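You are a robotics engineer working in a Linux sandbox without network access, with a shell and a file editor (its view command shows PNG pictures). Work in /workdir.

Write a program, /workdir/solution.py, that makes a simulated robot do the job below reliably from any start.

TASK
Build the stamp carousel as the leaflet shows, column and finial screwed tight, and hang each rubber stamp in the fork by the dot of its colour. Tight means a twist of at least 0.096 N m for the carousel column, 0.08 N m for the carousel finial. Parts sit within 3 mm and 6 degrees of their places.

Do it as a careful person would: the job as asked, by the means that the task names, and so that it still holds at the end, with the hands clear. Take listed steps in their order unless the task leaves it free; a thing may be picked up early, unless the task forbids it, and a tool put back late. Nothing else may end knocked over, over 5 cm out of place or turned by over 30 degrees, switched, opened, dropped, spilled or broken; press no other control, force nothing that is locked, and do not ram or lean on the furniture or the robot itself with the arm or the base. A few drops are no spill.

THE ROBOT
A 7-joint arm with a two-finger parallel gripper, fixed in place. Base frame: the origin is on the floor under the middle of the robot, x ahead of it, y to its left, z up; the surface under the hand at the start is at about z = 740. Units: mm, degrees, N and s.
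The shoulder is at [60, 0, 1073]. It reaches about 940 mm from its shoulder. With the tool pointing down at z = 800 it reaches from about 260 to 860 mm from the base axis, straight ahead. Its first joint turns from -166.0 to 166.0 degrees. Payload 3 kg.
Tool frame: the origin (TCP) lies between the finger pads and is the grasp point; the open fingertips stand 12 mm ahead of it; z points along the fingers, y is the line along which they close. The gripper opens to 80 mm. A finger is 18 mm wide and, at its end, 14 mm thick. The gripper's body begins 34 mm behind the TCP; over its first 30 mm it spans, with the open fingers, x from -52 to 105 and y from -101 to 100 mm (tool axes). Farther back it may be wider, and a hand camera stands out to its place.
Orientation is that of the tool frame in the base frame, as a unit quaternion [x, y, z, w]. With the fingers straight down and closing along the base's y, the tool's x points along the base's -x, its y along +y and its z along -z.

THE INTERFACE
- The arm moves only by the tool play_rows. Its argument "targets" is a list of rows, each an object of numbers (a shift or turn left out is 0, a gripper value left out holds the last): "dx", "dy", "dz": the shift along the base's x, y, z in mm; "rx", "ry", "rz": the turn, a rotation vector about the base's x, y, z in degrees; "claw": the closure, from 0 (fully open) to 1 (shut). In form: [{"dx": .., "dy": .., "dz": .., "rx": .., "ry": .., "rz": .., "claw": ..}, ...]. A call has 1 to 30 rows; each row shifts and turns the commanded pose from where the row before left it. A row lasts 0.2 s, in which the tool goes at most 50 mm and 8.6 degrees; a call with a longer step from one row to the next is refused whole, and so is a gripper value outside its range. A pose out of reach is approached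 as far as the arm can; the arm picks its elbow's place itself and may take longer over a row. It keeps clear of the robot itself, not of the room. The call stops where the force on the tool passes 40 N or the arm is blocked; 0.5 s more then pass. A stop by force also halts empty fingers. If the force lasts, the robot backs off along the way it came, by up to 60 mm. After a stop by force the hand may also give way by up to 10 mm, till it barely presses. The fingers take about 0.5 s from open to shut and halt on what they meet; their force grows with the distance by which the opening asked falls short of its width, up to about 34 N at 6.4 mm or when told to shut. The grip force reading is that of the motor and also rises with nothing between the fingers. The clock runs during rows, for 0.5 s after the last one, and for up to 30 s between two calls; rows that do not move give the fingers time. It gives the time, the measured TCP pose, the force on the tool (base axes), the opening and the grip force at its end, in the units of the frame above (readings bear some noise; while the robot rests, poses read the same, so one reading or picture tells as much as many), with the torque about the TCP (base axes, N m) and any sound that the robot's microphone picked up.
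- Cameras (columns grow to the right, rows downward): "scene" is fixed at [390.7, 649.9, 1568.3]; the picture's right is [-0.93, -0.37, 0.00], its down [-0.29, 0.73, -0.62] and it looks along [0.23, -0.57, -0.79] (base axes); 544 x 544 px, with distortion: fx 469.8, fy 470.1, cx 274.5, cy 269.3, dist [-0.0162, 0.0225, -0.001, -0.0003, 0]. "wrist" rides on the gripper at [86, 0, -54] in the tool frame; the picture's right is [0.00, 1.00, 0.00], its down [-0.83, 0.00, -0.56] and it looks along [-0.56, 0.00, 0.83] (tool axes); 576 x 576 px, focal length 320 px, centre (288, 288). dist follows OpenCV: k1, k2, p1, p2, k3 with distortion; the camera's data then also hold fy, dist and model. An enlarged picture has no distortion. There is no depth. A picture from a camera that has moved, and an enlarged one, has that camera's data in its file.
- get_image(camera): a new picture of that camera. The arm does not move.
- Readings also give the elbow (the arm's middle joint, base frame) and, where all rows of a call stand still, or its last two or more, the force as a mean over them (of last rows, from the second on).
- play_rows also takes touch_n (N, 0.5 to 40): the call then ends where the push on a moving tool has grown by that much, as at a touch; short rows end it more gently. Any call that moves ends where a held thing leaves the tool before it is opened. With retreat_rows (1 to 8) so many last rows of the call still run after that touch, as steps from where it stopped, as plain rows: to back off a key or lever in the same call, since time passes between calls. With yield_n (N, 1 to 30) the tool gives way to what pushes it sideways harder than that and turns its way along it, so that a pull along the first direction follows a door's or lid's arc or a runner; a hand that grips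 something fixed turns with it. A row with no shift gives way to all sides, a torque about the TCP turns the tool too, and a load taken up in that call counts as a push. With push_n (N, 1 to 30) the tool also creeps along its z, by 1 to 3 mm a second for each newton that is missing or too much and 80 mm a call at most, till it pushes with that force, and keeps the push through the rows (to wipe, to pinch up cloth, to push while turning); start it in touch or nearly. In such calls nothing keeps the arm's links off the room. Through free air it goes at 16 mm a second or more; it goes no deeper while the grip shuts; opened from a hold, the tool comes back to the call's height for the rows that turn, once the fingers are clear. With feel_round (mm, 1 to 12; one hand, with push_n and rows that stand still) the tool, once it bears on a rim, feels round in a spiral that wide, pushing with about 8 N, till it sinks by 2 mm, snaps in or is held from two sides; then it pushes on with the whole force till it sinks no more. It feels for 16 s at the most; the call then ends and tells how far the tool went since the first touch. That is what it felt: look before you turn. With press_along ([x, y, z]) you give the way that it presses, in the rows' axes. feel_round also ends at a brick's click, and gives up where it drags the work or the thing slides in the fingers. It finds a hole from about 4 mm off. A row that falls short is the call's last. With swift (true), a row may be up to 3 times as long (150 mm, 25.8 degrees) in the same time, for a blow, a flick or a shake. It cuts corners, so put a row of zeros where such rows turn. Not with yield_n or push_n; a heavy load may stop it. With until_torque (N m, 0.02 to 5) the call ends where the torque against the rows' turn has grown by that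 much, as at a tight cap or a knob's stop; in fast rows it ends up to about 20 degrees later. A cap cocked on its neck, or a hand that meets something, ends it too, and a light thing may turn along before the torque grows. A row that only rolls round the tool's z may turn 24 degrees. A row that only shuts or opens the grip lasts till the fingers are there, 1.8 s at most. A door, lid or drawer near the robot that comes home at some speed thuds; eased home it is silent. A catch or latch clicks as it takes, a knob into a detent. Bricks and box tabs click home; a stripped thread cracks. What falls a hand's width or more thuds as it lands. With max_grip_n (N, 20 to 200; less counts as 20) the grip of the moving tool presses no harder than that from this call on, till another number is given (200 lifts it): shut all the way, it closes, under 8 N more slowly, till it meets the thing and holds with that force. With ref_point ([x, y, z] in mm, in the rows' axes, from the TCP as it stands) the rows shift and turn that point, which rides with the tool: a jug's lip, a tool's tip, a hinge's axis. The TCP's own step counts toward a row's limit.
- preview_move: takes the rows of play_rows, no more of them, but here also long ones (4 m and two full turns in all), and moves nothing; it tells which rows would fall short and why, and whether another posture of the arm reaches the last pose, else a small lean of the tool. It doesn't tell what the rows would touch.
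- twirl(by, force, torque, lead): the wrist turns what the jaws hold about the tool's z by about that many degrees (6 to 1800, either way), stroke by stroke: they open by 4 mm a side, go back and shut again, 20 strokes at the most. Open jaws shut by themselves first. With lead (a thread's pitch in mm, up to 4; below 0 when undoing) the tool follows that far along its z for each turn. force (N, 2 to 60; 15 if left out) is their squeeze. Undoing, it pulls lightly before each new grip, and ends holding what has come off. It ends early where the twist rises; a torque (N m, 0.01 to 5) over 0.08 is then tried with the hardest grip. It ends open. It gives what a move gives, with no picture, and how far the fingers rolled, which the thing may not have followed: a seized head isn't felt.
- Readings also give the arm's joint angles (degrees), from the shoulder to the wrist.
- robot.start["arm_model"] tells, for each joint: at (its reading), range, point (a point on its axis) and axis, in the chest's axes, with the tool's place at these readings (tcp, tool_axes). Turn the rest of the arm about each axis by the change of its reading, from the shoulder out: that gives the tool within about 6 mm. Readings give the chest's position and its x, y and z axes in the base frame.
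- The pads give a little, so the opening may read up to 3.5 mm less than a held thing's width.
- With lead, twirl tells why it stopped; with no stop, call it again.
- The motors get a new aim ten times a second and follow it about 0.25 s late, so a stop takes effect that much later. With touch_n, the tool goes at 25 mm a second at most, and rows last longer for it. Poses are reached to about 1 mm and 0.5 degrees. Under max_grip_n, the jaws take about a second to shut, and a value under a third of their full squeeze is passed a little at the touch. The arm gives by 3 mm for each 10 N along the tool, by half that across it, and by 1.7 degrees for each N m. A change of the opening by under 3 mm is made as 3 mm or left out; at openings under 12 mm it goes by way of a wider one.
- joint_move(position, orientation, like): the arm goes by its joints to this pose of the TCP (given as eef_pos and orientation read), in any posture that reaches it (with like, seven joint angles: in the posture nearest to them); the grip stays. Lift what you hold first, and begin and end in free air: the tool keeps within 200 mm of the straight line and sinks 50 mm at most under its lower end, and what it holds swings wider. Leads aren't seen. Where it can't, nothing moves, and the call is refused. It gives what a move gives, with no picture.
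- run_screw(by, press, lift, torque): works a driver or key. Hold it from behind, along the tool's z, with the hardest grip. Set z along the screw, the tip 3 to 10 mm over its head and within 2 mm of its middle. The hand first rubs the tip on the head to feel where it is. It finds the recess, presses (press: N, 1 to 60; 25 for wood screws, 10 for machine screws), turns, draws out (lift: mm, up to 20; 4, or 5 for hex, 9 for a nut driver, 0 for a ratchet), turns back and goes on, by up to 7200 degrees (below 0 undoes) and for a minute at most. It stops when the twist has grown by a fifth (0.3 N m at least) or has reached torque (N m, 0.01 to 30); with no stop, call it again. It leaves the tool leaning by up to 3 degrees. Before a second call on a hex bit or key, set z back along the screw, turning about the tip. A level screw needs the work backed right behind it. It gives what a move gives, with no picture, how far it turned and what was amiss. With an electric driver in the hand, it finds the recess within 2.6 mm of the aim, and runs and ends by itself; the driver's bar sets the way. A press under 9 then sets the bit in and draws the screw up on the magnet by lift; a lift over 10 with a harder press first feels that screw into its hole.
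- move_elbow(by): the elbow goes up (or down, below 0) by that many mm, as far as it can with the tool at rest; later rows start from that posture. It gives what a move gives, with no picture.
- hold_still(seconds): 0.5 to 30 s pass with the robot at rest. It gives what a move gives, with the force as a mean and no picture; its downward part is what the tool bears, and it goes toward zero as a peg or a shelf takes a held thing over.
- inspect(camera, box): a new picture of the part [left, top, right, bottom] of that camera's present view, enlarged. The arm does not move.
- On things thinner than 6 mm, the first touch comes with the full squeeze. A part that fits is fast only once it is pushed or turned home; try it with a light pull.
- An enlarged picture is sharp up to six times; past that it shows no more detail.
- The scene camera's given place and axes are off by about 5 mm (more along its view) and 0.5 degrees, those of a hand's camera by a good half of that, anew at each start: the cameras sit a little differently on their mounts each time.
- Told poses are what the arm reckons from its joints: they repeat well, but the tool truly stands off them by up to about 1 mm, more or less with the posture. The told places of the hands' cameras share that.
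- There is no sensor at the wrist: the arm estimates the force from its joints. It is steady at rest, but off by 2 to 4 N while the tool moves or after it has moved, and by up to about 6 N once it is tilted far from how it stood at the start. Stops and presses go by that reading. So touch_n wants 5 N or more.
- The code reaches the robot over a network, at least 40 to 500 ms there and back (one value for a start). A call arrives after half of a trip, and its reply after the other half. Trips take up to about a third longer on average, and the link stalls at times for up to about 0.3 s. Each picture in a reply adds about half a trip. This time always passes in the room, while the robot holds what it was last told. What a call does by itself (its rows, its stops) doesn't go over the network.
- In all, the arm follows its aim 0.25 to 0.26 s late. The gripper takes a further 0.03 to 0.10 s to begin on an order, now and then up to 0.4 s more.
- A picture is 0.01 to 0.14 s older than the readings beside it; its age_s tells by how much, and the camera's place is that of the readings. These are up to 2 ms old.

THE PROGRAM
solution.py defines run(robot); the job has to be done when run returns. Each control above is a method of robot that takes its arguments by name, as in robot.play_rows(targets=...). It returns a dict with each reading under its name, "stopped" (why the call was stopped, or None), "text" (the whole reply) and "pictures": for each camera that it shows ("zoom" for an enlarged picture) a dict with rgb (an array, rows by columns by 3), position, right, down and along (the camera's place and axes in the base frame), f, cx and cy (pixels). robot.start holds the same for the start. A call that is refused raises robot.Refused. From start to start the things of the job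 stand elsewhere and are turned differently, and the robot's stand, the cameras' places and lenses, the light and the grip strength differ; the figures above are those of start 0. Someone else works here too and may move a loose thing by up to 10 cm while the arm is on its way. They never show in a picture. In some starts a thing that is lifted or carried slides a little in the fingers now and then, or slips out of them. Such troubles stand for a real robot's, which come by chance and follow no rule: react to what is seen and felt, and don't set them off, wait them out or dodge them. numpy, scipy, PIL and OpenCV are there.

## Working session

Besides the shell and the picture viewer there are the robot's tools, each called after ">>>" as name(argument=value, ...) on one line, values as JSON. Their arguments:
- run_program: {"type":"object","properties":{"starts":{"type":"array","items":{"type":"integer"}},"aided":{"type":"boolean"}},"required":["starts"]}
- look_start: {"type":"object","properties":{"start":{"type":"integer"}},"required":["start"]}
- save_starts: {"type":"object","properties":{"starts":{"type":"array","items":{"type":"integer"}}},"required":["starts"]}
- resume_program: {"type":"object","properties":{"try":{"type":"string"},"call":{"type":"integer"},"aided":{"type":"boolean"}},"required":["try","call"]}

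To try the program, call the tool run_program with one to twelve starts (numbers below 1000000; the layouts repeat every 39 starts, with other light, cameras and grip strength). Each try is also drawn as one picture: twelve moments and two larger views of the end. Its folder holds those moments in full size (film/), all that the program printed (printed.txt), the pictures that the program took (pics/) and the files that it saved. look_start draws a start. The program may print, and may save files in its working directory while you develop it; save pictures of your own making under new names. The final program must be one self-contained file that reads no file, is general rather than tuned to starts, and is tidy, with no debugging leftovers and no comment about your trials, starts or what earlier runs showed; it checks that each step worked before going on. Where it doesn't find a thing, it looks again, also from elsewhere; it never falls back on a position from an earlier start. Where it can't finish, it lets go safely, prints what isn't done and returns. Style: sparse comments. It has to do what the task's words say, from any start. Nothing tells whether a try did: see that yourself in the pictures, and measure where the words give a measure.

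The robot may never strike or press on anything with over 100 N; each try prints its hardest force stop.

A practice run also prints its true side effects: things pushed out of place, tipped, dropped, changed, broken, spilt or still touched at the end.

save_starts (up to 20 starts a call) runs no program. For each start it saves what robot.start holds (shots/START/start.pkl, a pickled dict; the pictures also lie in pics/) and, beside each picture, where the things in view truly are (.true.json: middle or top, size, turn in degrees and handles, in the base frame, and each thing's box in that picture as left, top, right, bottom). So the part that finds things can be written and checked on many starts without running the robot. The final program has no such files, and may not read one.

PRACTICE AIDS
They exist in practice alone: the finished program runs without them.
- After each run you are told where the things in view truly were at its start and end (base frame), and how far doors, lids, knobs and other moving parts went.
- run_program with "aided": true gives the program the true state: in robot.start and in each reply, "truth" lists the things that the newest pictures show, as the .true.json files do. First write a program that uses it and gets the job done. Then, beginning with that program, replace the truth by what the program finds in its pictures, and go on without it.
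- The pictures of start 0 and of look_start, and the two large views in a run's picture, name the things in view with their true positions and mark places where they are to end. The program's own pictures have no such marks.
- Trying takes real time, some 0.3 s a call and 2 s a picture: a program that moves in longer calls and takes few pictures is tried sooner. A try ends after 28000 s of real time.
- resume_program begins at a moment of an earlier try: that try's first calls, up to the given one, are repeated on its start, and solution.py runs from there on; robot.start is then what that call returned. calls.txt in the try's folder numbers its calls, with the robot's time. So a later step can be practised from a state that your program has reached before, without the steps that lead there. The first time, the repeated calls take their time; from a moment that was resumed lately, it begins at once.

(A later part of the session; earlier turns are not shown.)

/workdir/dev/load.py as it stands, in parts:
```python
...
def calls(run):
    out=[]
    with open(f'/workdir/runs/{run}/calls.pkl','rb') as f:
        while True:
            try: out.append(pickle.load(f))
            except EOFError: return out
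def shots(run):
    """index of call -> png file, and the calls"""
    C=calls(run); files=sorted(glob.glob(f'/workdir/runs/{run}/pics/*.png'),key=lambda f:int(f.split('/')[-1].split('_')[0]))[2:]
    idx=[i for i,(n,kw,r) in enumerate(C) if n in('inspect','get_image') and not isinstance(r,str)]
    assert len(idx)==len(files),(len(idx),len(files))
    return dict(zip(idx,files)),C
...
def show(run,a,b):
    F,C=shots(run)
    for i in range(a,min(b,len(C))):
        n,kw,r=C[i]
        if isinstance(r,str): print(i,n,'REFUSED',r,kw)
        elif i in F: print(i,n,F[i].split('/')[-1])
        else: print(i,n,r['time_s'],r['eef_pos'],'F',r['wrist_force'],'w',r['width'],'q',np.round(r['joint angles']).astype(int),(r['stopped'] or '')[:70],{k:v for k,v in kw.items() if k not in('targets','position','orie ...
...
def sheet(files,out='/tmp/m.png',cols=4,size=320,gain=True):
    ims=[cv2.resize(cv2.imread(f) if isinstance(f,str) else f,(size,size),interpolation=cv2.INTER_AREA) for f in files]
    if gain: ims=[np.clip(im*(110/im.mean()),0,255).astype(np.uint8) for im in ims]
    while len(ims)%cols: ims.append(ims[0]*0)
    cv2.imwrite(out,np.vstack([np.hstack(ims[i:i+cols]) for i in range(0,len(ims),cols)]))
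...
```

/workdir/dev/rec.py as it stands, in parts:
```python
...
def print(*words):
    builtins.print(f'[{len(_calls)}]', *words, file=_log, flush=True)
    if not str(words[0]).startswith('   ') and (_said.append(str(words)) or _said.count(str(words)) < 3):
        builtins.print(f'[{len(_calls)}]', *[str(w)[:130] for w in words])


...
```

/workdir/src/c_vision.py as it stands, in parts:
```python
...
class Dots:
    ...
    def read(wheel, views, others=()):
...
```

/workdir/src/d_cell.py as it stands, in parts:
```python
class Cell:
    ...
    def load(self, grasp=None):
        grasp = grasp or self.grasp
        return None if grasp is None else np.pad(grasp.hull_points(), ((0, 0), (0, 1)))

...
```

```bash
cd /workdir && cat src/f_job.py
```

```text
class Job(Handler):
    """The steps of the leaflet."""
    FIRST_STAMPS = ("black", "white", "red", "orange", "yellow")

    def __init__(self, robot):
        super().__init__(robot)
        self.home = self.hand.aim
        self.undone = {part.name for part in (self.column, self.wheel, self.collar, self.finial, *self.stamps)}

    @property
    def hung(self):
        return [stamp for stamp in self.stamps if stamp.fitted]

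    @property
    def has_time(self):
        return self.hand.reply["time_s"] < TIME_LIMIT

    # The stand

    def measure_fitted(self, part):
        """Looks at a part on the stand. One that is no longer there counts as lost."""
        seen = self.look_at(part, 5, 3) or self.look_at(part, 10, 6)
        if not seen:
            part.forget()
            raise Trouble(f"the {part.name} did not stay on the stand")
        if not seen.plumb:
            part.p, part.R, part.fitted = seen.p, seen.R, False
            raise Trouble(f"the {part.name} sits askew on its pin")
        return seen

    def mounting(self, part, grasp, first=False):
        """The best attitude in which to bring a part on to the stand with this grasp, or None."""
        obstacles, load, best = self.others(part, *self.assembly), self.load(grasp), (-np.inf, None)
        for yaw in range(0, 360, 12):
            p, R = self.carrying(self.seat(part)[0], turn(Z, yaw), grasp)
            merit = None if R[2, 2] > -0.5 else self.workable(p, R, 75 * Z, 40, obstacles, load, self.assembly)
            if merit is not None:
                merit -= abs(wrap(bearing(R[:, 1]) + 90 - self.front)) / 40
                if part.kind == "wheel":
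                    merit -= abs(wrap(yaw + self.dots.angles[self.FIRST_STAMPS[0]] - self.front)) / 15
                best = max(best, (merit, yaw), key=lambda item: item[0])
                if first:
                    break
        return None if best[1] is None else turn(Z, best[1])

    def suits_mounting(self, grip, part, quick=False):
        if quick:
            return grip.lean <= 0 if part.upright else grip.spin == 0 and grip.lean < -30
        return self.mounting(part, grip.grasp(part), first=True) is not None

    def mount(self, part, least_depth):
        """Fetches a part and leaves it resting on its pin, at least `least_depth` below the pin's top."""
        self.find_stand()
        if part is self.wheel:
            self.clear_round_stand()
        self.fetch(part, self.suits_mounting)
        hand, R = self.hand, self.mounting(part, self.grasp)
        if R is None:
            raise Trouble(f"the {part.name} cannot be brought on as it is held")
        try:
            self.travel(*self.carrying(self.seat(part)[1] + 25 * Z, R))
            self.measure_grasp()
            if self.wheel.fitted:
                self.measure_wheel(part, 8)
            elif part is self.column and settle(self.foot.at(self.foot.p), [hand.picture()], 3, others=[part])[0] < 0.3:
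                raise Trouble("the foot has been moved")
            self.lower(part, R, least_depth)
        except Trouble:
            seat, pin = self.seat(part)
            if norm(flat(hand.p - pin)) < 15:
                hand.shift((pin[2] - seat[2] + 30) * Z, 30)
                if not self.held:  # it may have fallen into place
                    part.p, part.R, part.fitted = seat, R, True
            raise
        self.let_go()
        seat, _ = self.seat(part)
        part.p, part.R, part.fitted = flat(seat) + max(part.p[2], seat[2]) * Z, R, True

    def put_on(self, part, least_depth):
        """Mounts a part unless it is on its pin already, where one that is nowhere else may well be."""
        below = {self.collar: self.wheel, self.finial: self.collar}.get(part)
        if below and not below.fitted:
            self.fit_slipped_on(below)
        if self.foot.p is not None:
            if part.p is None:
                part.p, part.R = self.seat(part)[0], np.eye(3)
            part.fitted |= part.plumb and norm(flat(part.p - self.foot.p)) < 6
        if not part.fitted:
            self.mount(part, least_depth)

    def lower(self, part, R, least_depth):
        hand, (seat, pin) = self.hand, self.seat(part)
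        self.check(hand.line(*self.carrying(pin + 4 * Z, R), 30))
        self.measure_grasp()
        self.check(hand.line(*self.carrying(pin + 3 * Z, R), 10))
        hand.line(*self.carrying(seat - 6 * Z, R), 8, touch_n=7)
        for options in ({}, {"feel_round": 4}, None):
            self.measure_grasp()
            print("   mount", part.name, part.p - pin, hand.force, (hand.stopped or "")[:60])  #D
            if part.p[2] < seat[2] - 4:
                break
            if pin[2] - part.p[2] >= least_depth and norm(flat(part.p - pin)) < 3:
                return
            if options is not None:
                hand.call("play_rows", targets=[{}] * 10, push_n=9, press_along=[0, 0, -1], **options)
        raise Trouble(f"the {part.name} does not go on its pin")

    def screw_down(self, part, pitch):
        hand, (height, diameter) = self.hand, GRIPS[part.kind]
        seen = self.measure_fitted(part)
        self.centre_stand(seen)
        spot, R = seen.world((height + 5) * Z), tool(self.front + 180 + 120)
        self.travel(spot + 45 * Z, R, diameter + 18)
        tight, gripped = False, hand.line(spot, R, 25, touch_n=12) and hand.shut_on(diameter)
        if gripped:
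            hand.line(flat(self.foot.p) + spot[2] * Z, R, 10)
            for _ in range(6):
                hand.call("twirl", by=1500, force=15, torque=0.06, lead=pitch)
                print("   twirl", hand.p, hand.q[6], hand.stopped, hand.reply.get("fingers rolled"))  #D
                tight = hand.stopped and self.tighten(pitch)
                if tight:
                    break
        hand.jaws(diameter + 18)
        self.check(hand.shift(60 * Z, 60))
        if not gripped:
            part.forget()
            raise Trouble(f"the fingers did not close on the {part.name}")
        if tight:
            part.p = self.seat(part)[0]
        seen = self.measure_fitted(part)
        if not tight or seen.p[2] - part.p[2] > 1.5:
            raise Trouble(f"the {part.name} is not screwed home")

    def tighten(self, pitch):
        """Turns on while pressing, so that the foot holds; then tries whether the thread bears the twist."""
        hand = self.hand
        back = min(hand.q[6] + 120, 160)
        self.check(hand.line(hand.aim[0], turn(Z, back) @ hand.aim[1]))
        hand.jaws(0)
        hand.call("play_rows", targets=[{}] * 4, push_n=10)
        hand.call("play_rows", targets=[{"rz": -2}] * 20, push_n=10, until_torque=0.3)
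        print("   press", hand.p, hand.q[6], (hand.stopped or "")[:60])  #D
        hand.jaws(hand.width + 10)
        hand.call("twirl", by=90, force=15, torque=0.12, lead=pitch)
        print("   proof", hand.p, hand.q[6], hand.stopped, hand.reply.get("fingers rolled"))  #D
        return "twist" in (hand.stopped or "") and abs(hand.reply["fingers rolled"]) < 40

    def fit_screwed(self, part, least_depth, pitch):
        self.put_on(part, least_depth)
        self.screw_down(part, pitch)

    def fit_slipped_on(self, part):
        seat, pin = self.seat(part)
        self.put_on(part, pin[2] - seat[2] - 2.5)
        seen = self.measure_fitted(part)
        self.centre_stand(seen)
        high = seen.p[2] - self.seat(part)[0][2]
        if high > 2.5:
            self.travel(2 * seen.middle - seen.p + 60 * Z, tool(self.front + 180), 15)
            self.hand.shift(-(50 + high) * Z, 20, touch_n=10)
            self.hand.shift(70 * Z, 60)
            raise Trouble(f"the {part.name} had not slid all the way down")

    def clear_round_stand(self):
        """Moves away whatever would be hidden or hard to pick up once the wheel is on."""
        coming = [self.wheel.at(self.seat(self.wheel)[0] - drop * Z, np.eye(3)) for drop in (-25, -12, 0, 20, 42)]

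        def out_of_the_way(part):
            distance = np.inf if part.p is None else norm(flat(part.middle - self.foot.p))
            rest = self.others(part, self.wheel) + coming
            return distance > 260 or (distance > 150 and self.best_grip(part, plain_grip, rest, first=True))

        for part in (*self.stamps, self.collar, self.finial):
            for _ in range(3):
                if not out_of_the_way(part):
                    self.sight(part)
                if not out_of_the_way(part):
                    self.relay(part, out_of_the_way)

    # The stamps

    def off_front(self, stamp):
        return wrap(bearing(self.fork(stamp)[1][:, 1]) - self.front)

    def fit_wheel(self, views, wide):
        """Brings the assembly into line with the mounted wheel as it is seen. Returns whether it was."""
        trial = self.wheel.at(self.wheel.p)
        above = [other for other in (self.collar, self.finial, *self.stamps) if other.fitted or other is self.held]
        if wide:
            seek(trial, views, 8, 2, [turn(Z, yaw) for yaw in range(-18, 19, 2)], others=above)
        adjust([(trial, views)], [2, 2, 1, 1, 1, 8], [3, 2, 1.5, 1, 0.7, 0.6, 0.6], others=above)
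        edge, _ = agreement(trial, views, above)
        print("   wheel", round(edge, 2), trial.p - self.wheel.p, rotvec(trial.R @ self.wheel.R.T), trial.R[:, 2])  #D
        if edge > 0.55:
            self.dots.align(trial, views, above)
            self.centre_stand(trial)
        return edge > 0.55

    def measure_wheel(self, part, span=3):
        """Finds the mounted wheel in a picture that also shows the given part."""
        if self.held:
            self.check()
            self.track()
        view = self.hand.close_up(np.vstack([self.wheel.world(ring(DOT_RADIUS + 6, PLATE)), part.hull_points()]), 5)
        if self.held and part.kind == "stamp":
            self.measure_grasp(view)
        if not (self.fit_wheel([view], span > 3) or self.fit_wheel([view], True)):
            raise Trouble("the wheel is not where it was")
        return view

    def suits_hanging(self, grip, stamp, quick=False):
        spin = abs(grip.spin) if stamp.label_known else min(abs(grip.spin), 180 - abs(grip.spin))
        return stamp.upright and spin <= 30 and -15 < grip.lean <= 0

    def hang_pose(self, stamp, radius, lift):
        return self.carrying(*self.fork(stamp, radius, lift))

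    def take_as_hung(self, stamp):
        (stamp.p, stamp.R), stamp.fitted = self.fork(stamp), True

    def bring_in(self, stamp, following):
        """Fetches a stamp and slides it into its fork, then turns the wheel by it for the one that follows."""
        hand = self.hand
        self.fetch(stamp, self.suits_hanging)
        self.travel(*self.hang_pose(stamp, 145, LIFT))
        for radius in (145, 120):
            self.measure_wheel(stamp, 8 if radius > 130 else 3)
            if norm(self.hang_pose(stamp, radius, LIFT)[0] - hand.p) > 25:
                self.travel(*self.hang_pose(stamp, 145, LIFT))
            if not self.arm.rolls_freely(hand.aim, self.hang_pose(stamp, SEAT_RADIUS, 0)):
                raise Trouble(f"the {stamp.colour} fork is turned away")
            self.check(hand.line(*self.hang_pose(stamp, 120 if radius > 130 else 114, LIFT), 30))
        here = self.off_front(stamp)
        there = np.clip(here + wrap(HANDY - self.off_front(following)), *TURN_RANGE) if following else here
        self.seat_stamp(stamp, there - here)

    def seat_stamp(self, stamp, angle, lift=LIFT):
        """Moves the held stamp to the end of its fork and leaves it there, having turned the wheel by `angle`."""
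        hand = self.hand
        try:
            self.check(hand.line(*self.hang_pose(stamp, SEAT_RADIUS + 0.7 * lift, lift), 20, touch_n=8))
            if abs(angle) > 3:
                self.check(hand.orbit(self.wheel.p, angle))
                self.centre_stand(self.wheel.at(self.wheel.p, turn(Z, angle) @ self.wheel.R))
            self.measure_grasp()
            self.check(hand.line(*self.hang_pose(stamp, SEAT_RADIUS, 0.55 * lift), 15))
            self.check(hand.line(*self.hang_pose(stamp, SEAT_RADIUS, 0.2), 10))
        except Trouble:
            outward = flat(hand.p - self.wheel.p)
            if self.held and norm(outward) > 94:
                hand.shift(55 * unit(outward), 25, touch_n=15)
                raise
            if self.held:
                hand.shift(min(self.hang_pose(stamp, SEAT_RADIUS, 0)[0][2] - hand.p[2], 0) * Z, 10, touch_n=7)
                self.let_go(50)
            else:  # it may have fallen into its fork
                hand.shift(50 * Z, 60)
            self.take_as_hung(stamp)
            raise
        self.let_go(50)
        self.take_as_hung(stamp)

    def find_hung(self, stamp):
        """The pose of a stamp in its fork, seen from where its block shows under the rim. If not there, it is lost."""
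        for sides in ((0, 14, -14, 28, -28), (18, -18, 32, -32)):
            outward = self.front + self.off_front(stamp)
            poses = ((self.wheel.p + radius * heading(outward + side) + height * Z, tool(outward + side + 180))
                     for radius, height in ((125, 48), (108, 64), (92, 72)) for side in sides)
            if not self.reach_any(pose for pose in poses if self.arm.rolls_freely(pose)):
                raise NoWay(f"the {stamp.colour} fork cannot be looked at")
            view, best = self.measure_wheel(stamp, 8), (0.55, None)
            others = [self.wheel] + [other for other in self.hung if other is not stamp]
            for span, yaws in ((3, range(-12, 13, 4)), (21, range(-90, 90, 6))):
                trial = stamp.at(stamp.p)
                seek(trial, [view], span, 1.5, [turn(Z, yaw) for yaw in yaws], others=others)
                adjust([(trial, [view])], [3, 3, 0, 1.5, 1.5, 6], [3, 2, 1.5, 1, 0.7, 0.6], stamp.R, others)
                edge, colour = agreement(trial, [view], others)
                print("   hung", stamp.name, round(edge, 2), round(colour, 2), np.array(self.misfit(trial)), rotvec(stamp.R.T @ trial.R))  #D
                if edge > best[0] and colour > 0.05:
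                    best = (edge + 0.02, trial)
            if best[1]:
                return best[1]
        stamp.forget()
        raise Trouble(f"the {stamp.name} is not in its fork")

    def misfit(self, seen):
        """How far a hung stamp is out from the end of its fork, and how far it is turned."""
        p, R = self.fork(seen)
        return ((seen.world(KNOB_BASE * Z) - p) @ R)[1], norm(rotvec(R.T @ seen.R))

    def seat_again(self, stamp, seen, angle=0.0):
        """Takes hold of a hung stamp, turns the wheel by it and seats it anew. Returns False if there is no grip."""
        lift = LIFT if angle or self.misfit(seen)[0] > 5 else 2.0
        seen = seen.at(seen.p, turn(Z, bearing(seen.R[:, 0])))
        for grip in (Grip(spin, 0) for spin in (0, 15, -15, 30, -30)):
            poses = [grip.pose(seen), grip.pose(stamp)]
            if self.arm.rolls_freely(*poses) and all(
                    self.workable(*pose, 50 * Z, 34, self.others(*self.assembly)) is not None for pose in poses):
                self.travel(poses[0][0] + 50 * Z, poses[0][1], 34)
                stamp.p, stamp.R = seen.p, seen.R
                self.close_on(stamp, grip, 50 * Z)
                stamp.fitted = False
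                self.hand.shift(lift * Z, 15)
                self.seat_stamp(stamp, angle, lift)
                return True
        return False

    def touch_up(self, stamp):
        """Looks at a hung stamp and puts it straight if need be."""
        for _ in range(4):
            with contextlib.suppress(NoWay):
                seen = self.find_hung(stamp)
                out, turned = self.misfit(seen)
                if out < 2.4 and turned < 4.3:
                    return
                if self.seat_again(stamp, seen):
                    continue
            self.bring_round(stamp)
        raise Trouble(f"the {stamp.name} is not well seated")

    def bring_round(self, stamp):
        """Turns the wheel, by stamps that hang in it, till this stamp's fork is on the near side."""
        low, high = TURN_RANGE
        for _ in range(3):
            off = self.off_front(stamp)
            turns = [(end - self.off_front(other), other) for other in self.hung for end in range(low, high + 1, 5)
                     if low - 10 < self.off_front(other) < high + 15]
            if low - 5 < off < high + 10 or not turns:
                return
            angle, handle = min(turns, key=lambda item: abs(wrap(off + item[0] - HANDY)) + abs(item[0]) / 10)
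            if abs(angle) > 10 and self.seat_again(handle, self.find_hung(handle), angle):
                self.touch_up(handle)

    def hang(self, stamp, following=None):
        if stamp.p is None:  # not to be found on the table
            self.take_as_hung(stamp)
        if not stamp.fitted:
            self.bring_round(stamp)
            self.bring_in(stamp, following)
        self.touch_up(stamp)

    def hang_all(self, first, later):
        waiting = list(first)
        while waiting:
            stamp = min(waiting, key=lambda other: abs(wrap(self.off_front(other) - HANDY)))
            waiting.remove(stamp)
            following = min(waiting or later, default=None,
                            key=lambda other: abs(wrap(self.off_front(other) - self.off_front(stamp) - 5)))
            self.attempt(stamp, self.hang, following)

    def review(self):
        """Goes round the wheel and sees to every stamp. Returns whether all were found as they should be."""
        handled = self.handled
        for stamp in sorted(self.stamps, key=lambda other: self.arm.roll(*Grip(0, 0).pose(other.at(*self.fork(other))))):
            self.attempt(stamp, self.hang)
        return self.handled == handled

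    # The whole job

    def persist(self, step, *arguments):
        """Tries a step several times. Returns whether it worked."""
        for count in range(8):
            if not self.has_time:
                break
            try:
                if count:
                    self.hand.unwind()
                if self.held:
                    self.release()
                if count and self.wheel.fitted and self.collar.fitted:
                    self.find_stand()
                self.find_lost()
                step(*arguments)
                return True
            except Exception as trouble:
                print("Trying again:", trouble)
                if not isinstance(trouble, Trouble): import traceback; print(traceback.format_exc())  #D
        return False

    def attempt(self, part, step, *arguments):
        print(f"   == {part.name} at", self.hand.reply["time_s"])  #D
        if self.has_time:
            self.undone.add(part.name)
        if self.persist(step, part, *arguments):
            self.undone.remove(part.name)
        return part.name not in self.undone

    def build(self):
        if not (self.persist(self.first_look)
                and self.attempt(self.column, self.fit_screwed, 5, 1.25)
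                and self.attempt(self.wheel, self.fit_slipped_on)
                and self.attempt(self.collar, self.fit_slipped_on)
                and self.attempt(self.finial, self.fit_screwed, 2, 1.0)):
            return
        first = [stamp for stamp in self.stamps if stamp.colour in self.FIRST_STAMPS]
        later = [stamp for stamp in self.stamps if stamp not in first]
        self.hang_all(first, later)
        self.hang_all(later, [])
        for _ in range(6):
            if self.review():
                if self.stand_home is None or norm(self.stand_home - self.foot.p) < 20:
                    return
                self.persist(self.move_stand, self.stand_home)

    def withdraw(self):
        try:
            if self.held:
                self.release()
            self.travel(*self.home)
        except Trouble:
            if not self.held:
                self.hand.shift(80 * Z)


def run(robot):
    job = Job(robot)
    job.build()
    job.withdraw()
    undone = [part.name for part in job.parts if part.name in job.undone or not (part.fitted or part.kind in ("leaflet", "foot"))]
    print("Not done: " + ", ".join(undone) if undone else "The carousel is built and all stamps hang.")
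```

```bash
cd /workdir && cat dev/rec.py dev/load.py dev/ed.py && ls runs | tail -12
```

```text
import builtins, time
CAP, _t0 = 2400, time.time()
class Capped(BaseException): pass
_log = open('log.txt', 'w')
_calls = []
_said = []


def print(*words):
    builtins.print(f'[{len(_calls)}]', *words, file=_log, flush=True)
    if not str(words[0]).startswith('   ') and (_said.append(str(words)) or _said.count(str(words)) < 3):
        builtins.print(f'[{len(_calls)}]', *[str(w)[:130] for w in words])


class Recorder:
    def __init__(self, robot):
        self.robot, self.start, self.Refused = robot, robot.start, robot.Refused
        self.truth = {t['name']: t for t in robot.start.get('truth', [])}
        self.out = open('calls.pkl', 'wb')
        self.put(('start', {}, robot.start))

    def put(self, item):
        import pickle
        name, kw, r = item
        if isinstance(r, dict):
            r = dict(r)
            if name != 'start':
                r['pictures'] = {c: {k: v for k, v in p.items() if k != 'rgb'} for c, p in r['pictures'].items()}
                _calls.append(name)
        else:
            _calls.append(name)
        pickle.dump((name, kw, r), self.out); self.out.flush()

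    def __getattr__(self, name):
        def call(**kw):
            if len(_calls) > CAP or time.time() - _t0 > 5400: raise Capped()
            try:
                r = (inject(self, name, kw) if 'inject' in globals() else None) or getattr(self.robot, name)(**kw)
            except self.robot.Refused as e:
                self.put((name, kw, str(e))); print('   refused', name, e); raise
            self.put((name, kw, r))
            for t in r.get('truth', []): self.truth[t['name']] = t
            for k in r:
                if 'sound' in k or 'hear' in k: print('SOUND', k, r[k])
            return r
        return call


def verdict(T):
    c = np.array(T['carousel finial']['centre'])
    print('V', ' '.join(f"{k.split()[1][:3]} {T[k]['centre'][2]:.0f}/{np.hypot(*(np.array(T[k]['centre']) - c)[:2]):.0f}" for k in
                        ('carousel column', 'carousel wheel', 'brass collar', 'carousel finial') if k in T))
    rows = []
    for colour in PAINTS:
        if colour + ' rubber stamp' not in T: continue
        t = T[colour + ' rubber stamp']; d = np.array(t['centre']) - c
        rows.append((np.hypot(*d[:2]), t['centre'][2], wrap(t['yaw'] - 90 - bearing(d)), t['tilt'], (bearing(d) - T['carousel wheel']['yaw']) % 360 / 36))
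    rows = np.array(rows)
    print('V r %.1f..%.1f z %d..%d yaw %.0f..%.0f tilt %d' % (*rows[:, 0][[rows[:, 0].argmin(), rows[:, 0].argmax()]], rows[:, 1].min(), rows[:, 1].max(), rows[:, 2].min(), rows[:, 2].max(), rows[:, 3].max()),
          'forks', ' '.join('%.1f' % v for v in rows[:, 4]))
    print('   radii', rows[:, 0], rows[:, 2])


np.set_printoptions(precision=2, suppress=True, linewidth=200)
_run = globals().get('run')


def run(robot):
    global _t0
    _t0 = time.time()
    rec, t0 = Recorder(robot), time.process_time()
    try:
        (globals().get('experiment') or _run)(rec)
        if rec.truth:
            rec.get_image(camera='scene')
            verdict(rec.truth)
    except Capped:
        print('CAPPED')
    finally:
        rec.out.close()
        print('cpu', round(time.process_time() - t0), 'calls', len(_calls))


def revive(robot, name):
    import pickle
    S = pickle.load(open(f'/workdir/dev/state_{name}.pkl', 'rb'))
    robot.start = S['start']
    job = Job(robot)
    job.hand.note(robot.hold_still(seconds=0.5))
    for part in job.parts:
        vars(part).update(S['parts'][part.name])
    job.dots = Dots.__new__(Dots); vars(job.dots).update(S['dots']); vars(job.camera).update(S['camera'])
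    job.table, job.top, job.undone, job.home = S['table'], S['top'], S['undone'], S['home']
    if S['held']:
        job.held = next(p for p in job.parts if p.name == S['held']); job.grasp = job.held.at(*S['grasp'])
    return job
import pickle,glob,json,re,numpy as np,cv2
for f in ('a_base','b_arm','c_vision'): exec(open(f'/workdir/src/{f}.py').read())
np.set_printoptions(precision=2,suppress=True,linewidth=200)
def calls(run):
    out=[]
    with open(f'/workdir/runs/{run}/calls.pkl','rb') as f:
        while True:
            try: out.append(pickle.load(f))
            except EOFError: return out
def shots(run):
    """index of call -> png file, and the calls"""
    C=calls(run); files=sorted(glob.glob(f'/workdir/runs/{run}/pics/*.png'),key=lambda f:int(f.split('/')[-1].split('_')[0]))[2:]
    idx=[i for i,(n,kw,r) in enumerate(C) if n in('inspect','get_image') and not isinstance(r,str)]
    assert len(idx)==len(files),(len(idx),len(files))
    return dict(zip(idx,files)),C
def view(run,i,cam,F=None,C=None):
    if F is None: F,C=shots(run)
    p=dict(list(C[i][2]['pictures'].values())[0]); p['rgb']=cv2.imread(F[i])[...,::-1]
    w=[r['width'] for n,kw,r in C[:i] if not isinstance(r,str) and 'width' in r][-1]
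    return View(p,cam,w)
def show(run,a,b):
    F,C=shots(run)
    for i in range(a,min(b,len(C))):
        n,kw,r=C[i]
        if isinstance(r,str): print(i,n,'REFUSED',r,kw)
        elif i in F: print(i,n,F[i].split('/')[-1])
        else: print(i,n,r['time_s'],r['eef_pos'],'F',r['wrist_force'],'w',r['width'],'q',np.round(r['joint angles']).astype(int),(r['stopped'] or '')[:70],{k:v for k,v in kw.items() if k not in('targets','position','orientation','like')})
def at(run,t):
    return next(i for i,(n,kw,r) in enumerate(calls(run)) if not isinstance(r,str) and r.get('time_s',0)>=t)
def sheet(files,out='/tmp/m.png',cols=4,size=320,gain=True):
    ims=[cv2.resize(cv2.imread(f) if isinstance(f,str) else f,(size,size),interpolation=cv2.INTER_AREA) for f in files]
    if gain: ims=[np.clip(im*(110/im.mean()),0,255).astype(np.uint8) for im in ims]
    while len(ims)%cols: ims.append(ims[0]*0)
    cv2.imwrite(out,np.vstack([np.hstack(ims[i:i+cols]) for i in range(0,len(ims),cols)]))
def overlay(v,parts,others=(),size=640):
    im=np.clip(v.rgb*(110/v.rgb.mean()),0,255).astype(np.uint8)[...,::-1].copy(); k=size/im.shape[0]
    im=cv2.resize(im,(size,size))
    for part in parts:
        s,n,_=outline(v,part,others)
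        for u in v.project(s): cv2.circle(im,tuple(((u+.5)*k-.5).round().astype(int).tolist()),1,(0,255,0),-1)
    return im
def sub(f,a,b,n=1):
    s=open(f).read(); assert s.count(a)>=1,(f,a); assert n==0 or s.count(a)==n,(f,a,s.count(a)); open(f,'w').write(s.replace(a,b))
A,B,V,D,H,J=('/workdir/src/'+n+'.py' for n in ('a_base','b_arm','c_vision','d_cell','e_handle','f_job'))
def between(f,a,b,new):
    s=open(f).read(); i=s.index(a); j=s.index(b,i) if b else len(s); open(f,'w').write(s[:i]+new+s[j:])
030_start21
031_start12
032_start12
033_start12
034_start12
034_start24
034_start25
034_start29
034_start30
034_start31
034_start32
034_start38
```

```bash
cd /workdir && export OMP_NUM_THREADS=1 && cat > /tmp/q.py <<'E'
exec(open('dev/load.py').read())
C=calls('034_start30')
for i,(n,kw,r) in enumerate(C):
    if isinstance(r,dict) and r.get('stopped') and n not in('twirl',) :
        s=r['stopped']
        if not s.startswith('touch') : print(i,n,r['time_s'],r['eef_pos'],r['wrist_force'],s[:140],{k:v for k,v in kw.items() if k not in('targets','position','orientation','like')})
E
python3 /tmp/q.py | cut -c1-330 | head -40; tail -5 runs/034_start30/printed.txt | cut -c1-300; ls runs/034_start30
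```

```text
79 play_rows 140.8 [611.7, -1.1, 896.2] [1.5, 0.0, 1.3] stopped in row 11: the force on the tool changed by as much as was asked; the commanded pose now lies on the row's line, as far along as the {'touch_n': 7}
107 play_rows 331.1 [609.3, -0.6, 892.4] [-1.1, -0.8, 1.5] stopped in row 13: the torque grew by the amount asked; the commanded pose is now the measured one {'push_n': 10, 'until_torque': 0.3}
223 play_rows 533.4 [429.9, -154.1, 801.7] [1.2, -0.7, 1.4] stopped in row 6: the force on the tool changed by as much as was asked; the commanded pose now lies on the row's line, as far along as the  {'touch_n': 7}
258 play_rows 592.2 [609.4, 0.3, 890.4] [-1.5, 0.1, -0.5] stopped in row 6: the force on the tool changed by as much as was asked; the commanded pose now lies on the row's line, as far along as the  {'touch_n': 7}
309 play_rows 677.6 [611.4, -0.2, 912.6] [-2.4, 0.5, 2.0] stopped in row 18: the force on the tool changed by as much as was asked; the commanded pose now lies on the row's line, as far along as the {'touch_n': 7}
360 play_rows 760.5 [610.0, 0.2, 926.9] [0.9, -0.1, 3.1] stopped in row 6: the force on the tool changed by as much as was asked; the commanded pose now lies on the row's line, as far along as the  {'touch_n': 7}
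387 play_rows 989.2 [609.2, 0.1, 922.3] [-0.6, 0.1, 2.0] stopped in row 10: the torque grew by the amount asked; the commanded pose is now the measured one {'push_n': 10, 'until_torque': 0.3}
420 play_rows 1056.5 [493.4, -127.2, 899.0] [-0.7, -0.4, 1.2] injected slip {}
612 play_rows 1362.8 [467.3, -55.7, 896.3] [1.1, -1.0, -0.8] injected slip {}
735 play_rows 1561.2 [472.3, -93.6, 903.8] [0.7, -0.3, 1.2] injected slip {}
1156 play_rows 2225.2 [386.2, -195.0, 754.9] [1.2, 0.9, 0.9] stopped in row 15: the force on the tool changed by as much as was asked; the commanded pose now lies on the row's line, as far along as the {'touch_n': 12}
1179 play_rows 2268.0 [386.2, -196.1, 755.0] [0.5, 0.0, 1.5] stopped in row 15: the force on the tool passed its limit at 40 N (the readings are from after the stop); the commanded pose is now the meas {'touch_n': 12}
1216 play_rows 2333.6 [394.4, -230.3, 802.4] [1.9, -0.3, 0.1] stopped in row 6: the force on the tool changed by as much as was asked; the commanded pose now lies on the row's line, as far along as the  {'touch_n': 7}
[1181] Trying again: the fingers did not close on the green stamp
[1365] The carousel is built and all stamps hang.
[1366] V col 843/0 whe 883/1 col 903/1 fin 923/0
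[1366] V r 79.4..83.8 z 861..861 yaw -2..2 tilt 0 forks 6.5 5.5 9.5 8.5 7.5 4.5 3.5 2.6 1.5 0.5
[1366] cpu 81 calls 1366
calls.pkl
calls.txt
film
film.png
log.txt
pics
printed.txt
solution.py
```

```bash
cd /workdir && export OMP_NUM_THREADS=1 && awk -F'[][]' '$2>=1120 && $2<=1230' runs/034_start30/log.txt | cut -c1-200; cat > /tmp/q.py <<'E'
exec(open('dev/load.py').read())
show('034_start30',1146,1205)
F,C=shots('034_start30')
for i in (1150,1160,1175,1190):
    for j in range(i,0,-1):
        t=[t for t in C[j][2].get('truth',[]) if 'green' in t['name']] if isinstance(C[j][2],dict) else []
        if t: print(j,t); break
sheet([F[i] for i in F if 1140<i<1205][:12])
E
python3 /tmp/q.py | cut -c1-260
```

```text
[1123]    grasp green stamp 0 0.58 [ 0.18 -0.69  0.12] [-0.36 -0.08 -0.18]
[1123]    grasp green stamp 4 0.42 [-1.81  0.5   2.91] [ 0.45 -1.37  0.26]
[1124]    grasp green stamp 16 0.48 [-2.46  0.42  0.57] [ 0.63 15.6   0.18]
[1124]    park green stamp [ 397.69 -259.21  751.87] [-0.17  0.98  0.  ]
[1129]    grasp green stamp 0 0.58 [-0.46  0.4   0.51] [-0.16 -0.09  0.03]
[1129]    grasp green stamp 4 0.54 [-0.4   0.55  0.64] [ 0.68 -0.84  0.61]
[1130]    grasp green stamp 16 0.56 [-19.46   0.4   -7.14] [ 0.74 20.64 -0.36]
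[1146]    locate green stamp [ 395.22 -256.09  749.21] [-0.15  0.99  0.03]
[1149]    fetch green stamp [ 395.22 -256.09  749.21] [-0.15  0.99  0.03] None
[1149]    relay green stamp Grip(spin=0, lean=-45, slant=0)
[1154]    refind green stamp 0.78 0.62 [ 395.28 -255.96  750.37] [0.06 0.14 1.16]
[1154]    label green stamp 0.51 [0.02 0.99 0.13]
[1158] Trying again: the fingers did not close on the green stamp
[1169]    look wheel 0.97 [609.99   0.56 868.06] [-0.23  0.14 -0.02] [ 0. -0.  1.]
[1172]    fetch green stamp [ 395.28 -255.96  750.37] [-0.16  0.99 -0.04] None
[1172]    relay green stamp Grip(spin=0, lean=-45, slant=0)
[1177]    refind green stamp 0.77 0.61 [ 395.11 -256.04  750.37] [-0.18 -0.08 -0.01]
[1181] Trying again: the fingers did not close on the green stamp
[1192]    look wheel 0.97 [609.83   0.62 868.07] [-0.15  0.06  0.01] [ 0. -0.  1.]
[1195]    fetch green stamp [ 395.11 -256.04  750.37] [-0.16  0.99 -0.04] None
[1195]    relay green stamp Grip(spin=0, lean=-45, slant=1)
[1200]    refind green stamp 0.93 0.64 [ 395.49 -256.95  748.83] [ 0.38 -0.91 -1.53]
[1204]    refind green stamp 0.9 0.57 [ 395.32 -256.91  748.56] [-0.17  0.04 -0.27]
[1209]    grasp green stamp 0 0.9 [0.29 1.23 0.32] [-0.45  0.42  1.13]
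[1209]    park green stamp [ 391.49 -224.1   739.88] [-0.  0.  1.]
[1214]    grasp green stamp 0 0.76 [ 1.1  -0.21 -0.89] [-0.09  4.99 -0.24]
[1214]    grasp green stamp 4 0.75 [ 1.23 -0.22 -1.05] [-0.12  5.33 -0.26]
[1223]    fetch green stamp [ 391.49 -224.1   739.88] [-0.  0.  1.] Grip(spin=0, lean=0, slant=0)
[1227]    refind green stamp 0.96 0.7 [ 390.66 -222.46  739.88] [-0.83  1.64 -0.  ]
[1227]    label green stamp 0.88 [0.02 0.44 0.9 ]
1146 get_image 1204_wrist.png
1147 joint_move 2210.3 [379.5, -244.2, 969.7] F [2.8, 0.9, 0.6] w 79.9 q [-39 -12   2 147   1  53   0]  {}
1148 hold_still 2211.6 [379.5, -244.1, 969.8] F [2.7, 0.9, 0.6] w 79.9 q [-39 -12   2 147   1  53  -1]  {'seconds': 0.5}
1149 get_image 1207_wrist.png
1150 play_rows 2213.2 [379.5, -244.1, 969.8] F [2.7, 0.9, 0.6] w 40.0 q [-39 -12   2 147   1  53  -1]  {}
1151 joint_move 2216.6 [385.8, -195.9, 840.0] F [0.4, 0.2, 2.8] w 40.0 q [ -31    4    8  159 -103   39  -25]  {}
1152 play_rows 2218.0 [385.7, -196.0, 824.4] F [1.3, -0.7, 1.4] w 40.0 q [ -30    7    8  158 -105   40  -22]  {}
1153 hold_still 2219.2 [385.7, -196.0, 824.6] F [1.1, -0.7, 1.4] w 40.0 q [ -30    7    8  158 -105   40  -22]  {'seconds': 0.5}
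1154 inspect 1212_zoom.png
1155 play_rows 2221.1 [385.7, -196.3, 822.2] F [0.8, -0.5, 1.8] w 40.0 q [ -30    7    8  157 -106   40  -21]  {}
1156 play_rows 2225.2 [386.2, -195.0, 754.9] F [1.2, 0.9, 0.9] w 40.0 q [ -29   22    8  152 -114   45  -10] stopped in row 15: the force on the tool changed by as much as was ask {'touch_n': 12}
1157 play_rows 2226.2 [386.1, -195.2, 754.9] F [0.9, 0.7, 0.6] w 40.0 q [ -29   22    8  152 -114   45  -10]  {}
1158 play_rows 2228.5 [385.9, -195.2, 824.6] F [0.7, -0.1, 1.1] w 40.0 q [ -29    7    7  158 -105   40  -22]  {}
1159 play_rows 2230.6 [385.3, -195.2, 899.4] F [0.8, 0.4, 0.3] w 40.0 q [-29 -10   6 163 -91  36 -40]  {}
1160 joint_move 2234.3 [610.8, 1.0, 987.5] F [0.2, -0.9, 1.3] w 40.0 q [ -3   6   3 124   0  50  76]  {}
1161 play_rows 2235.4 [610.6, 0.9, 987.5] F [0.3, -0.8, 1.4] w 79.9 q [ -3   6   3 124   0  50  75]  {}
1162 hold_still 2236.7 [610.6, 0.9, 987.5] F [0.4, -0.9, 1.4] w 79.9 q [ -3   6   3 124   0  50  75]  {'seconds': 0.5}
1163 inspect 1221_zoom.png
1164 joint_move 2240.9 [610.1, 0.3, 987.5] F [1.6, -1.7, 1.2] w 79.9 q [ -2   6   2 124   0  50 -45]  {}
1165 hold_still 2242.2 [610.1, 0.3, 987.6] F [1.6, -1.6, 1.2] w 79.9 q [ -2   6   2 124   0  50 -45]  {'seconds': 0.5}
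1166 inspect 1224_zoom.png
1167 joint_move 2246.4 [610.3, 0.4, 987.7] F [0.5, -0.7, 0.4] w 79.9 q [  -8    6    8  124   -1   50 -165]  {}
1168 hold_still 2247.7 [610.3, 0.5, 987.8] F [0.5, -0.7, 0.4] w 79.9 q [  -7    6    8  124   -1   50 -164]  {'seconds': 0.5}
1169 inspect 1228_zoom.png
1170 joint_move 2253.4 [379.6, -243.7, 969.4] F [0.5, 0.0, -0.3] w 79.9 q [-36 -12  -1 147   0  53   0]  {}
1171 hold_still 2254.6 [379.7, -243.7, 969.4] F [0.4, 0.0, -0.3] w 79.9 q [-36 -12  -1 147   0  53   0]  {'seconds': 0.5}
1172 get_image 1231_wrist.png
1173 play_rows 2256.3 [379.7, -243.7, 969.4] F [0.4, 0.0, -0.3] w 40.0 q [-36 -12  -1 147   0  53   0]  {}
1174 joint_move 2259.7 [385.6, -195.4, 840.2] F [0.6, -0.6, 1.5] w 40.0 q [ -31    4    8  159 -102   39  -26]  {}
1175 play_rows 2261.0 [385.8, -195.6, 822.6] F [1.6, 0.1, 2.7] w 40.0 q [ -30    8    8  157 -105   40  -22]  {}
1176 hold_still 2262.3 [385.8, -195.7, 822.4] F [1.6, 0.1, 2.6] w 40.0 q [ -30    8    8  157 -105   40  -22]  {'seconds': 0.5}
1177 inspect 1236_zoom.png
1178 play_rows 2264.1 [385.8, -195.7, 822.4] F [1.6, 0.0, 2.7] w 40.0 q [ -30    8    8  157 -105   40  -22]  {}
1179 play_rows 2268.0 [386.2, -196.1, 755.0] F [0.5, 0.0, 1.5] w 40.0 q [ -29   22    8  152 -114   45  -10] stopped in row 15: the force on the tool passed its limit at 40 N (the {'touch_n': 12}
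1180 play_rows 2269.0 [386.2, -195.8, 755.0] F [0.5, -0.1, 1.6] w 40.0 q [ -29   22    8  152 -114   45  -10]  {}
1181 play_rows 2271.4 [385.6, -195.3, 824.9] F [0.9, 0.0, 0.5] w 40.0 q [ -30    7    8  158 -105   40  -22]  {}
1182 play_rows 2273.5 [386.4, -195.1, 899.5] F [-1.3, 0.2, 1.0] w 40.0 q [-29 -10   7 162 -90  36 -40]  {}
1183 joint_move 2277.1 [610.2, 0.4, 987.4] F [0.0, 0.0, -0.4] w 40.0 q [ -2   6   2 124   0  50  75]  {}
1184 play_rows 2278.7 [610.1, 0.3, 987.3] F [0.0, 0.1, -0.4] w 79.9 q [ -2   6   2 124   0  50  75]  {}
1185 hold_still 2280.0 [610.1, 0.2, 987.3] F [0.1, 0.1, -0.3] w 79.9 q [ -2   6   2 124   0  50  75]  {'seconds': 0.5}
1186 inspect 1245_zoom.png
1187 joint_move 2284.2 [610.1, 0.3, 987.3] F [-0.5, -0.8, -0.9] w 79.9 q [  0   6   0 124   0  50 -45]  {}
1188 hold_still 2285.5 [610.1, 0.2, 987.3] F [-0.6, -0.9, -1.0] w 79.9 q [  0   6   0 124   0  50 -45]  {'seconds': 0.5}
1189 inspect 1248_zoom.png
1190 joint_move 2289.7 [609.8, 0.4, 987.4] F [0.8, -0.3, 0.6] w 79.9 q [  -6    6    6  124   -1   50 -164]  {}
1191 hold_still 2291.0 [609.8, 0.5, 987.4] F [0.8, -0.2, 0.6] w 79.9 q [  -6    6    6  124   -1   50 -164]  {'seconds': 0.5}
1192 inspect 1251_zoom.png
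1193 joint_move 2296.7 [379.4, -244.0, 969.7] F [1.5, -0.8, -0.7] w 79.9 q [-34 -12  -3 147  -1  53   1]  {}
1194 hold_still 2297.9 [379.5, -243.9, 969.7] F [1.6, -0.8, -0.8] w 79.9 q [-34 -12  -3 147  -1  53   1]  {'seconds': 0.5}
1195 get_image 1254_wrist.png
1196 play_rows 2299.6 [379.5, -243.9, 969.7] F [1.5, -0.9, -0.7] w 40.0 q [-34 -12  -3 147  -1  53   1]  {}
1197 joint_move 2302.8 [377.8, -147.1, 839.9] F [-0.1, -1.2, 0.9] w 40.0 q [-25   1  11 162 -95  41 -24]  {}
1198 play_rows 2304.4 [377.8, -147.0, 801.1] F [0.5, -0.6, 1.1] w 40.0 q [ -24   10   11  159 -102   44  -16]  {}
1199 hold_still 2305.7 [377.8, -146.9, 801.3] F [0.5, -0.5, 1.2] w 40.0 q [ -24   10   11  159 -102   44  -16]  {'seconds': 0.5}
1200 inspect 1259_zoom.png
1201 play_rows 2307.6 [378.6, -147.7, 804.0] F [1.1, -1.3, 2.0] w 40.0 q [ -24   10   11  159 -101   43  -16]  {}
1202 play_rows 2311.1 [386.5, -196.9, 755.2] F [1.9, -0.7, 2.1] w 40.0 q [ -28   22    6  152 -114   44  -10]  {'touch_n': 12}
1203 hold_still 2312.4 [386.4, -196.8, 755.1] F [1.2, -0.4, 2.4] w 40.0 q [ -28   22    6  152 -114   44  -10]  {'seconds': 0.5}
1204 inspect 1263_zoom.png
1150 [{'name': 'green rubber stamp', 'centre': [390.0, -222.0, 751.0], 'size': [38.0, 24.0, 72.0], 'yaw': 9.0, 'tilt': 86, 'foot_top_z': [737.0, 765.0]}]
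1160 [{'name': 'green rubber stamp', 'centre': [390.0, -222.0, 751.0], 'size': [38.0, 24.0, 72.0], 'yaw': 9.0, 'tilt': 86, 'foot_top_z': [737.0, 765.0]}]
1175 [{'name': 'green rubber stamp', 'centre': [390.0, -222.0, 751.0], 'size': [38.0, 24.0, 72.0], 'yaw': 9.0, 'tilt': 86, 'foot_top_z': [737.0, 765.0]}]
1190 [{'name': 'green rubber stamp', 'centre': [390.0, -222.0, 751.0], 'size': [38.0, 24.0, 72.0], 'yaw': 9.0, 'tilt': 86, 'foot_top_z': [737.0, 765.0]}]
```

View /tmp/m.png

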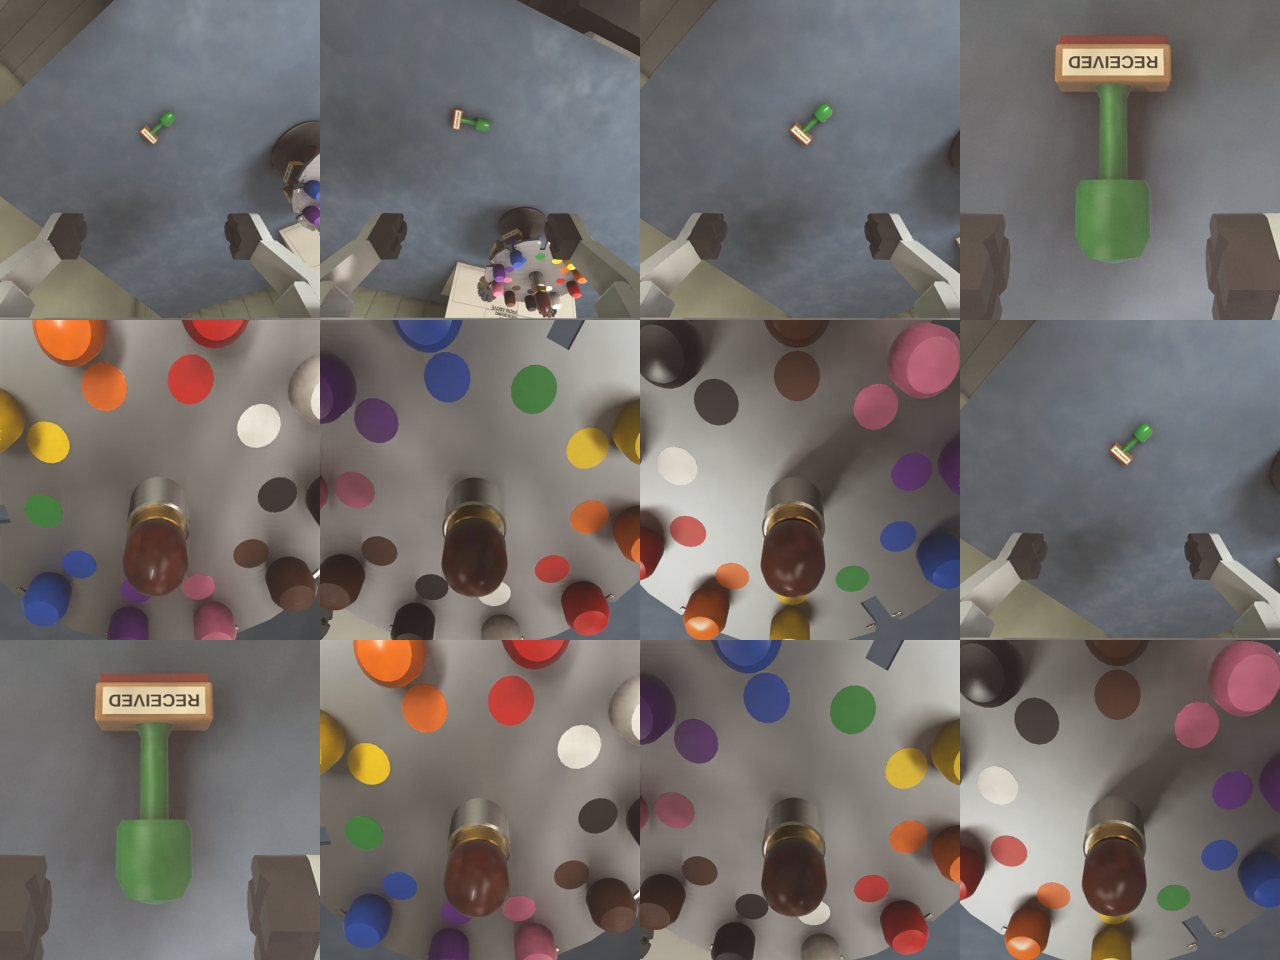

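```bash
cd /workdir && export OMP_NUM_THREADS=1 && grep -n "== " runs/034_start24/log.txt | head -5; awk -F'[][]' '$2>=115 && $2<=420' runs/034_start24/log.txt | grep -v "locate\|propped" | cut -c1-180 | head -90; ls runs/034_start24/film
```

```text
18:[39]    == column at 69.1
43:[157]    == wheel at 449.3
115:[474]    == collar at 1006.9
128:[525]    == finial at 1092.2
150:[608]    == white stamp at 1420.1
[116]    grasp column 0 0.9 [ 0.2   0.13 -0.11] [ 0.02 -0.04  0.01]
[116]    mount column [-0.24  0.18 -9.46] [-0.7  1.6  1.6] 
[131]    look column 0.89 [610.62 250.19 771.8 ] [ 0.14  0.09 -0.07] [-0. -0.  1.]
[137]    twirl [610.5 250.1 896.2] -114.8 None 357.0
[138]    twirl [610.3 249.8 893. ] 29.7 None 637.0
[139]    twirl [610.  249.8 891.4] 38.6 the twist at the wrist rose to the torque asked for 413.0
[143]    press [610.  250.7 890.6] -71.8 
[145]    proof [609.9 250.5 890.6] -63.4 the twist at the wrist rose to the torque asked for 2.0
[157]    look column 0.86 [610.51 250.33 766.35] [-0.1   0.15 -0.99] [-0. -0.  1.]
[157]    == wheel at 449.3
[166]    look column 0.9 [610.43 250.15 766.56] [-0.19 -0.04 -0.77] [ 0. -0.  1.]
[169]    relay yellow stamp Grip(spin=0, lean=0, slant=0)
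[173]    refind yellow stamp 0.96 0.74 [537.   141.04 739.34] [-0.31 -0.26 -0.  ]
[173]    label yellow stamp 1.34 [0.   0.45 0.89]
[177]    refind yellow stamp 0.96 0.37 [536.93 140.92 739.34] [-0.07 -0.12 -0.  ]
[182]    grasp yellow stamp 0 0.94 [-0.57 -0.4   0.4 ] [ 0.45 -0.25 -0.07]
[182]    park yellow stamp [337.07 288.6  739.34] [0. 0. 1.]
[187]    grasp yellow stamp 0 0.89 [ 0.69 -0.62  0.13] [0.11 0.4  0.24]
[196]    relay blue stamp Grip(spin=0, lean=0, slant=0)
[200]    refind blue stamp 0.96 0.8 [594.66 118.66 739.34] [ 0.06 -0.44 -0.  ]
[200]    label blue stamp 0.3 [0.01 0.45 0.89]
[204]    relay blue stamp Grip(spin=-15, lean=0, slant=0)
[208]    refind blue stamp 0.96 0.78 [594.79 119.15 739.34] [ 0.13  0.49 -0.  ]
[212]    refind blue stamp 0.97 0.62 [595.12 119.21 739.34] [ 0.33  0.06 -0.  ]
[217]    grasp blue stamp 0 0.95 [-0.37  0.43  0.04] [-0.74  0.22  0.01]
[217]    park blue stamp [539.97  -5.21 739.34] [ 0. -0.  1.]
[222]    grasp blue stamp 0 0.96 [-0.22  0.9  -0.14] [-0.07  0.25 -0.01]
[231]    relay collar Grip(spin=-150, lean=-32, slant=0)
[236]    refind collar 0.88 0.95 [719.48 312.14 739.34] [ 0.12 -1.01 -0.  ]
[240]    refind collar 0.93 0.86 [719.23 312.15 739.34] [-0.25  0.01  0.  ]
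[245]    grasp collar 0 0.89 [ 0.29 -0.21 -0.42] [-0.   -0.38 -0.23]
[245]    park collar [430.33 472.18 739.34] [0. 0. 1.]
[247]    refused joint_move injected
[247] DROP collar [516. 440. 863.] r 212
[248] Trying again: the collar slipped out of the fingers
[267]    look column 0.81 [610.29 250.39 766.88] [-0.14  0.24 -0.45] [ 0. -0.  1.]
[270]    relay finial Grip(spin=-90, lean=0, slant=0)
[275]    refind finial 0.83 0.62 [480.78 319.58 739.34] [ 0.52  0.03 -0.  ]
[279]    refind finial 0.88 0.45 [482.12 319.51 739.34] [ 1.34 -0.07 -0.  ]
[282]    refind finial 0.88 0.43 [482.21 319.73 739.34] [ 0.09  0.22 -0.  ]
[287]    grasp finial 0 0.88 [-1.41 -0.39  0.33] [-0.   -1.57 -0.13]
[287]    park finial [405.64 440.71 739.34] [-0. -0.  1.]
[292]    grasp finial 0 0.88 [-0.83  0.22 -0.11] [ 0.05 -1.15 -0.06]
[302]    fetch wheel [643.14 610.2  739.34] [-0. -0.  1.] Grip(spin=-60, lean=-22, slant=0)
[307]    refind wheel 0.94 0.82 [643.63 610.75 739.34] [ 0.49  0.55 -0.  ]
[311]    refind wheel 0.93 0.92 [643.62 610.42 739.34] [-0.01 -0.33 -0.  ]
[316]    grasp wheel 0 0.94 [ 0.07 -0.05  0.14] [ 0.22 -0.1  -0.01]
[316]    via [731.48 396.98 739.34] 902.134168175417
[321]    grasp wheel 0 0.1 [ 0.72 -0.21 -1.24] [-0.04 -2.06  0.41]
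[321]    grasp wheel 4 0.92 [-10.13  -0.1   -2.76] [ 11.04 -19.4  -17.96]
[324]    grasp wheel 0 0.94 [ 0.3   0.24 -0.22] [ 0.1  -0.25 -0.17]
[329]    grasp wheel 0 0.08 [-0.79  0.1   0.5 ] [-0.18 -0.53  0.21]
[329]    grasp wheel 4 0.12 [-3.46  0.36 -2.86] [-12.64  -1.03  13.18]
[330]    grasp wheel 16 0.17 [12.18 -0.32  2.44] [ 0.49 32.41  0.13]
[331] Trying again: the wheel does not sit in the fingers as it should
[331]    park wheel [368.61 650.61 739.34] [-0.  0.  1.]
[331]    via [704.68 439.18 739.34] 878.3366881424942
[335]    grasp wheel 0 0.16 [ 0.56 -0.11  0.5 ] [-0.1  -0.17 -0.19]
[335]    grasp wheel 4 0.96 [ 3.4  -0.11  4.72] [-0.07 15.76  0.06]
[351]    look column 0.07 [601.77 243.15 768.91] [-8.51 -7.24  1.58] [ 0. -0.  1.]
[360]    look column 0.06 [601.65 243.17 768.59] [-8.64 -7.22  1.25] [-0. -0.  1.]
[393]    look column 0.8 [556.7  228.45 766.21] [ 0.12  0.17 -1.12] [-0. -0.  1.]
[396]    fetch wheel [368.61 650.61 739.34] [-0.  0.  1.] Grip(spin=30, lean=0, slant=0)
[401]    refind wheel 0.97 0.82 [368.98 651.03 739.34] [ 0.37  0.42 -0.  ]
[405]    refind wheel 0.06 0.65 [369.74 648.51 739.34] [ 0.76 -2.52 -0.  ]
[407] Trying again: the fingers did not close on the wheel
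[418]    look column 0.9 [556.72 228.43 766.32] [ 0.02 -0.03 -1.02] [-0. -0.  1.]
00_0s.png
01_60s.png
02_101s.png
03_166s.png
04_402s.png
05_628s.png
06_864s.png
07_1187s.png
08_1523s.png
09_1873s.png
10_2187s.png
11_2540s.png
```

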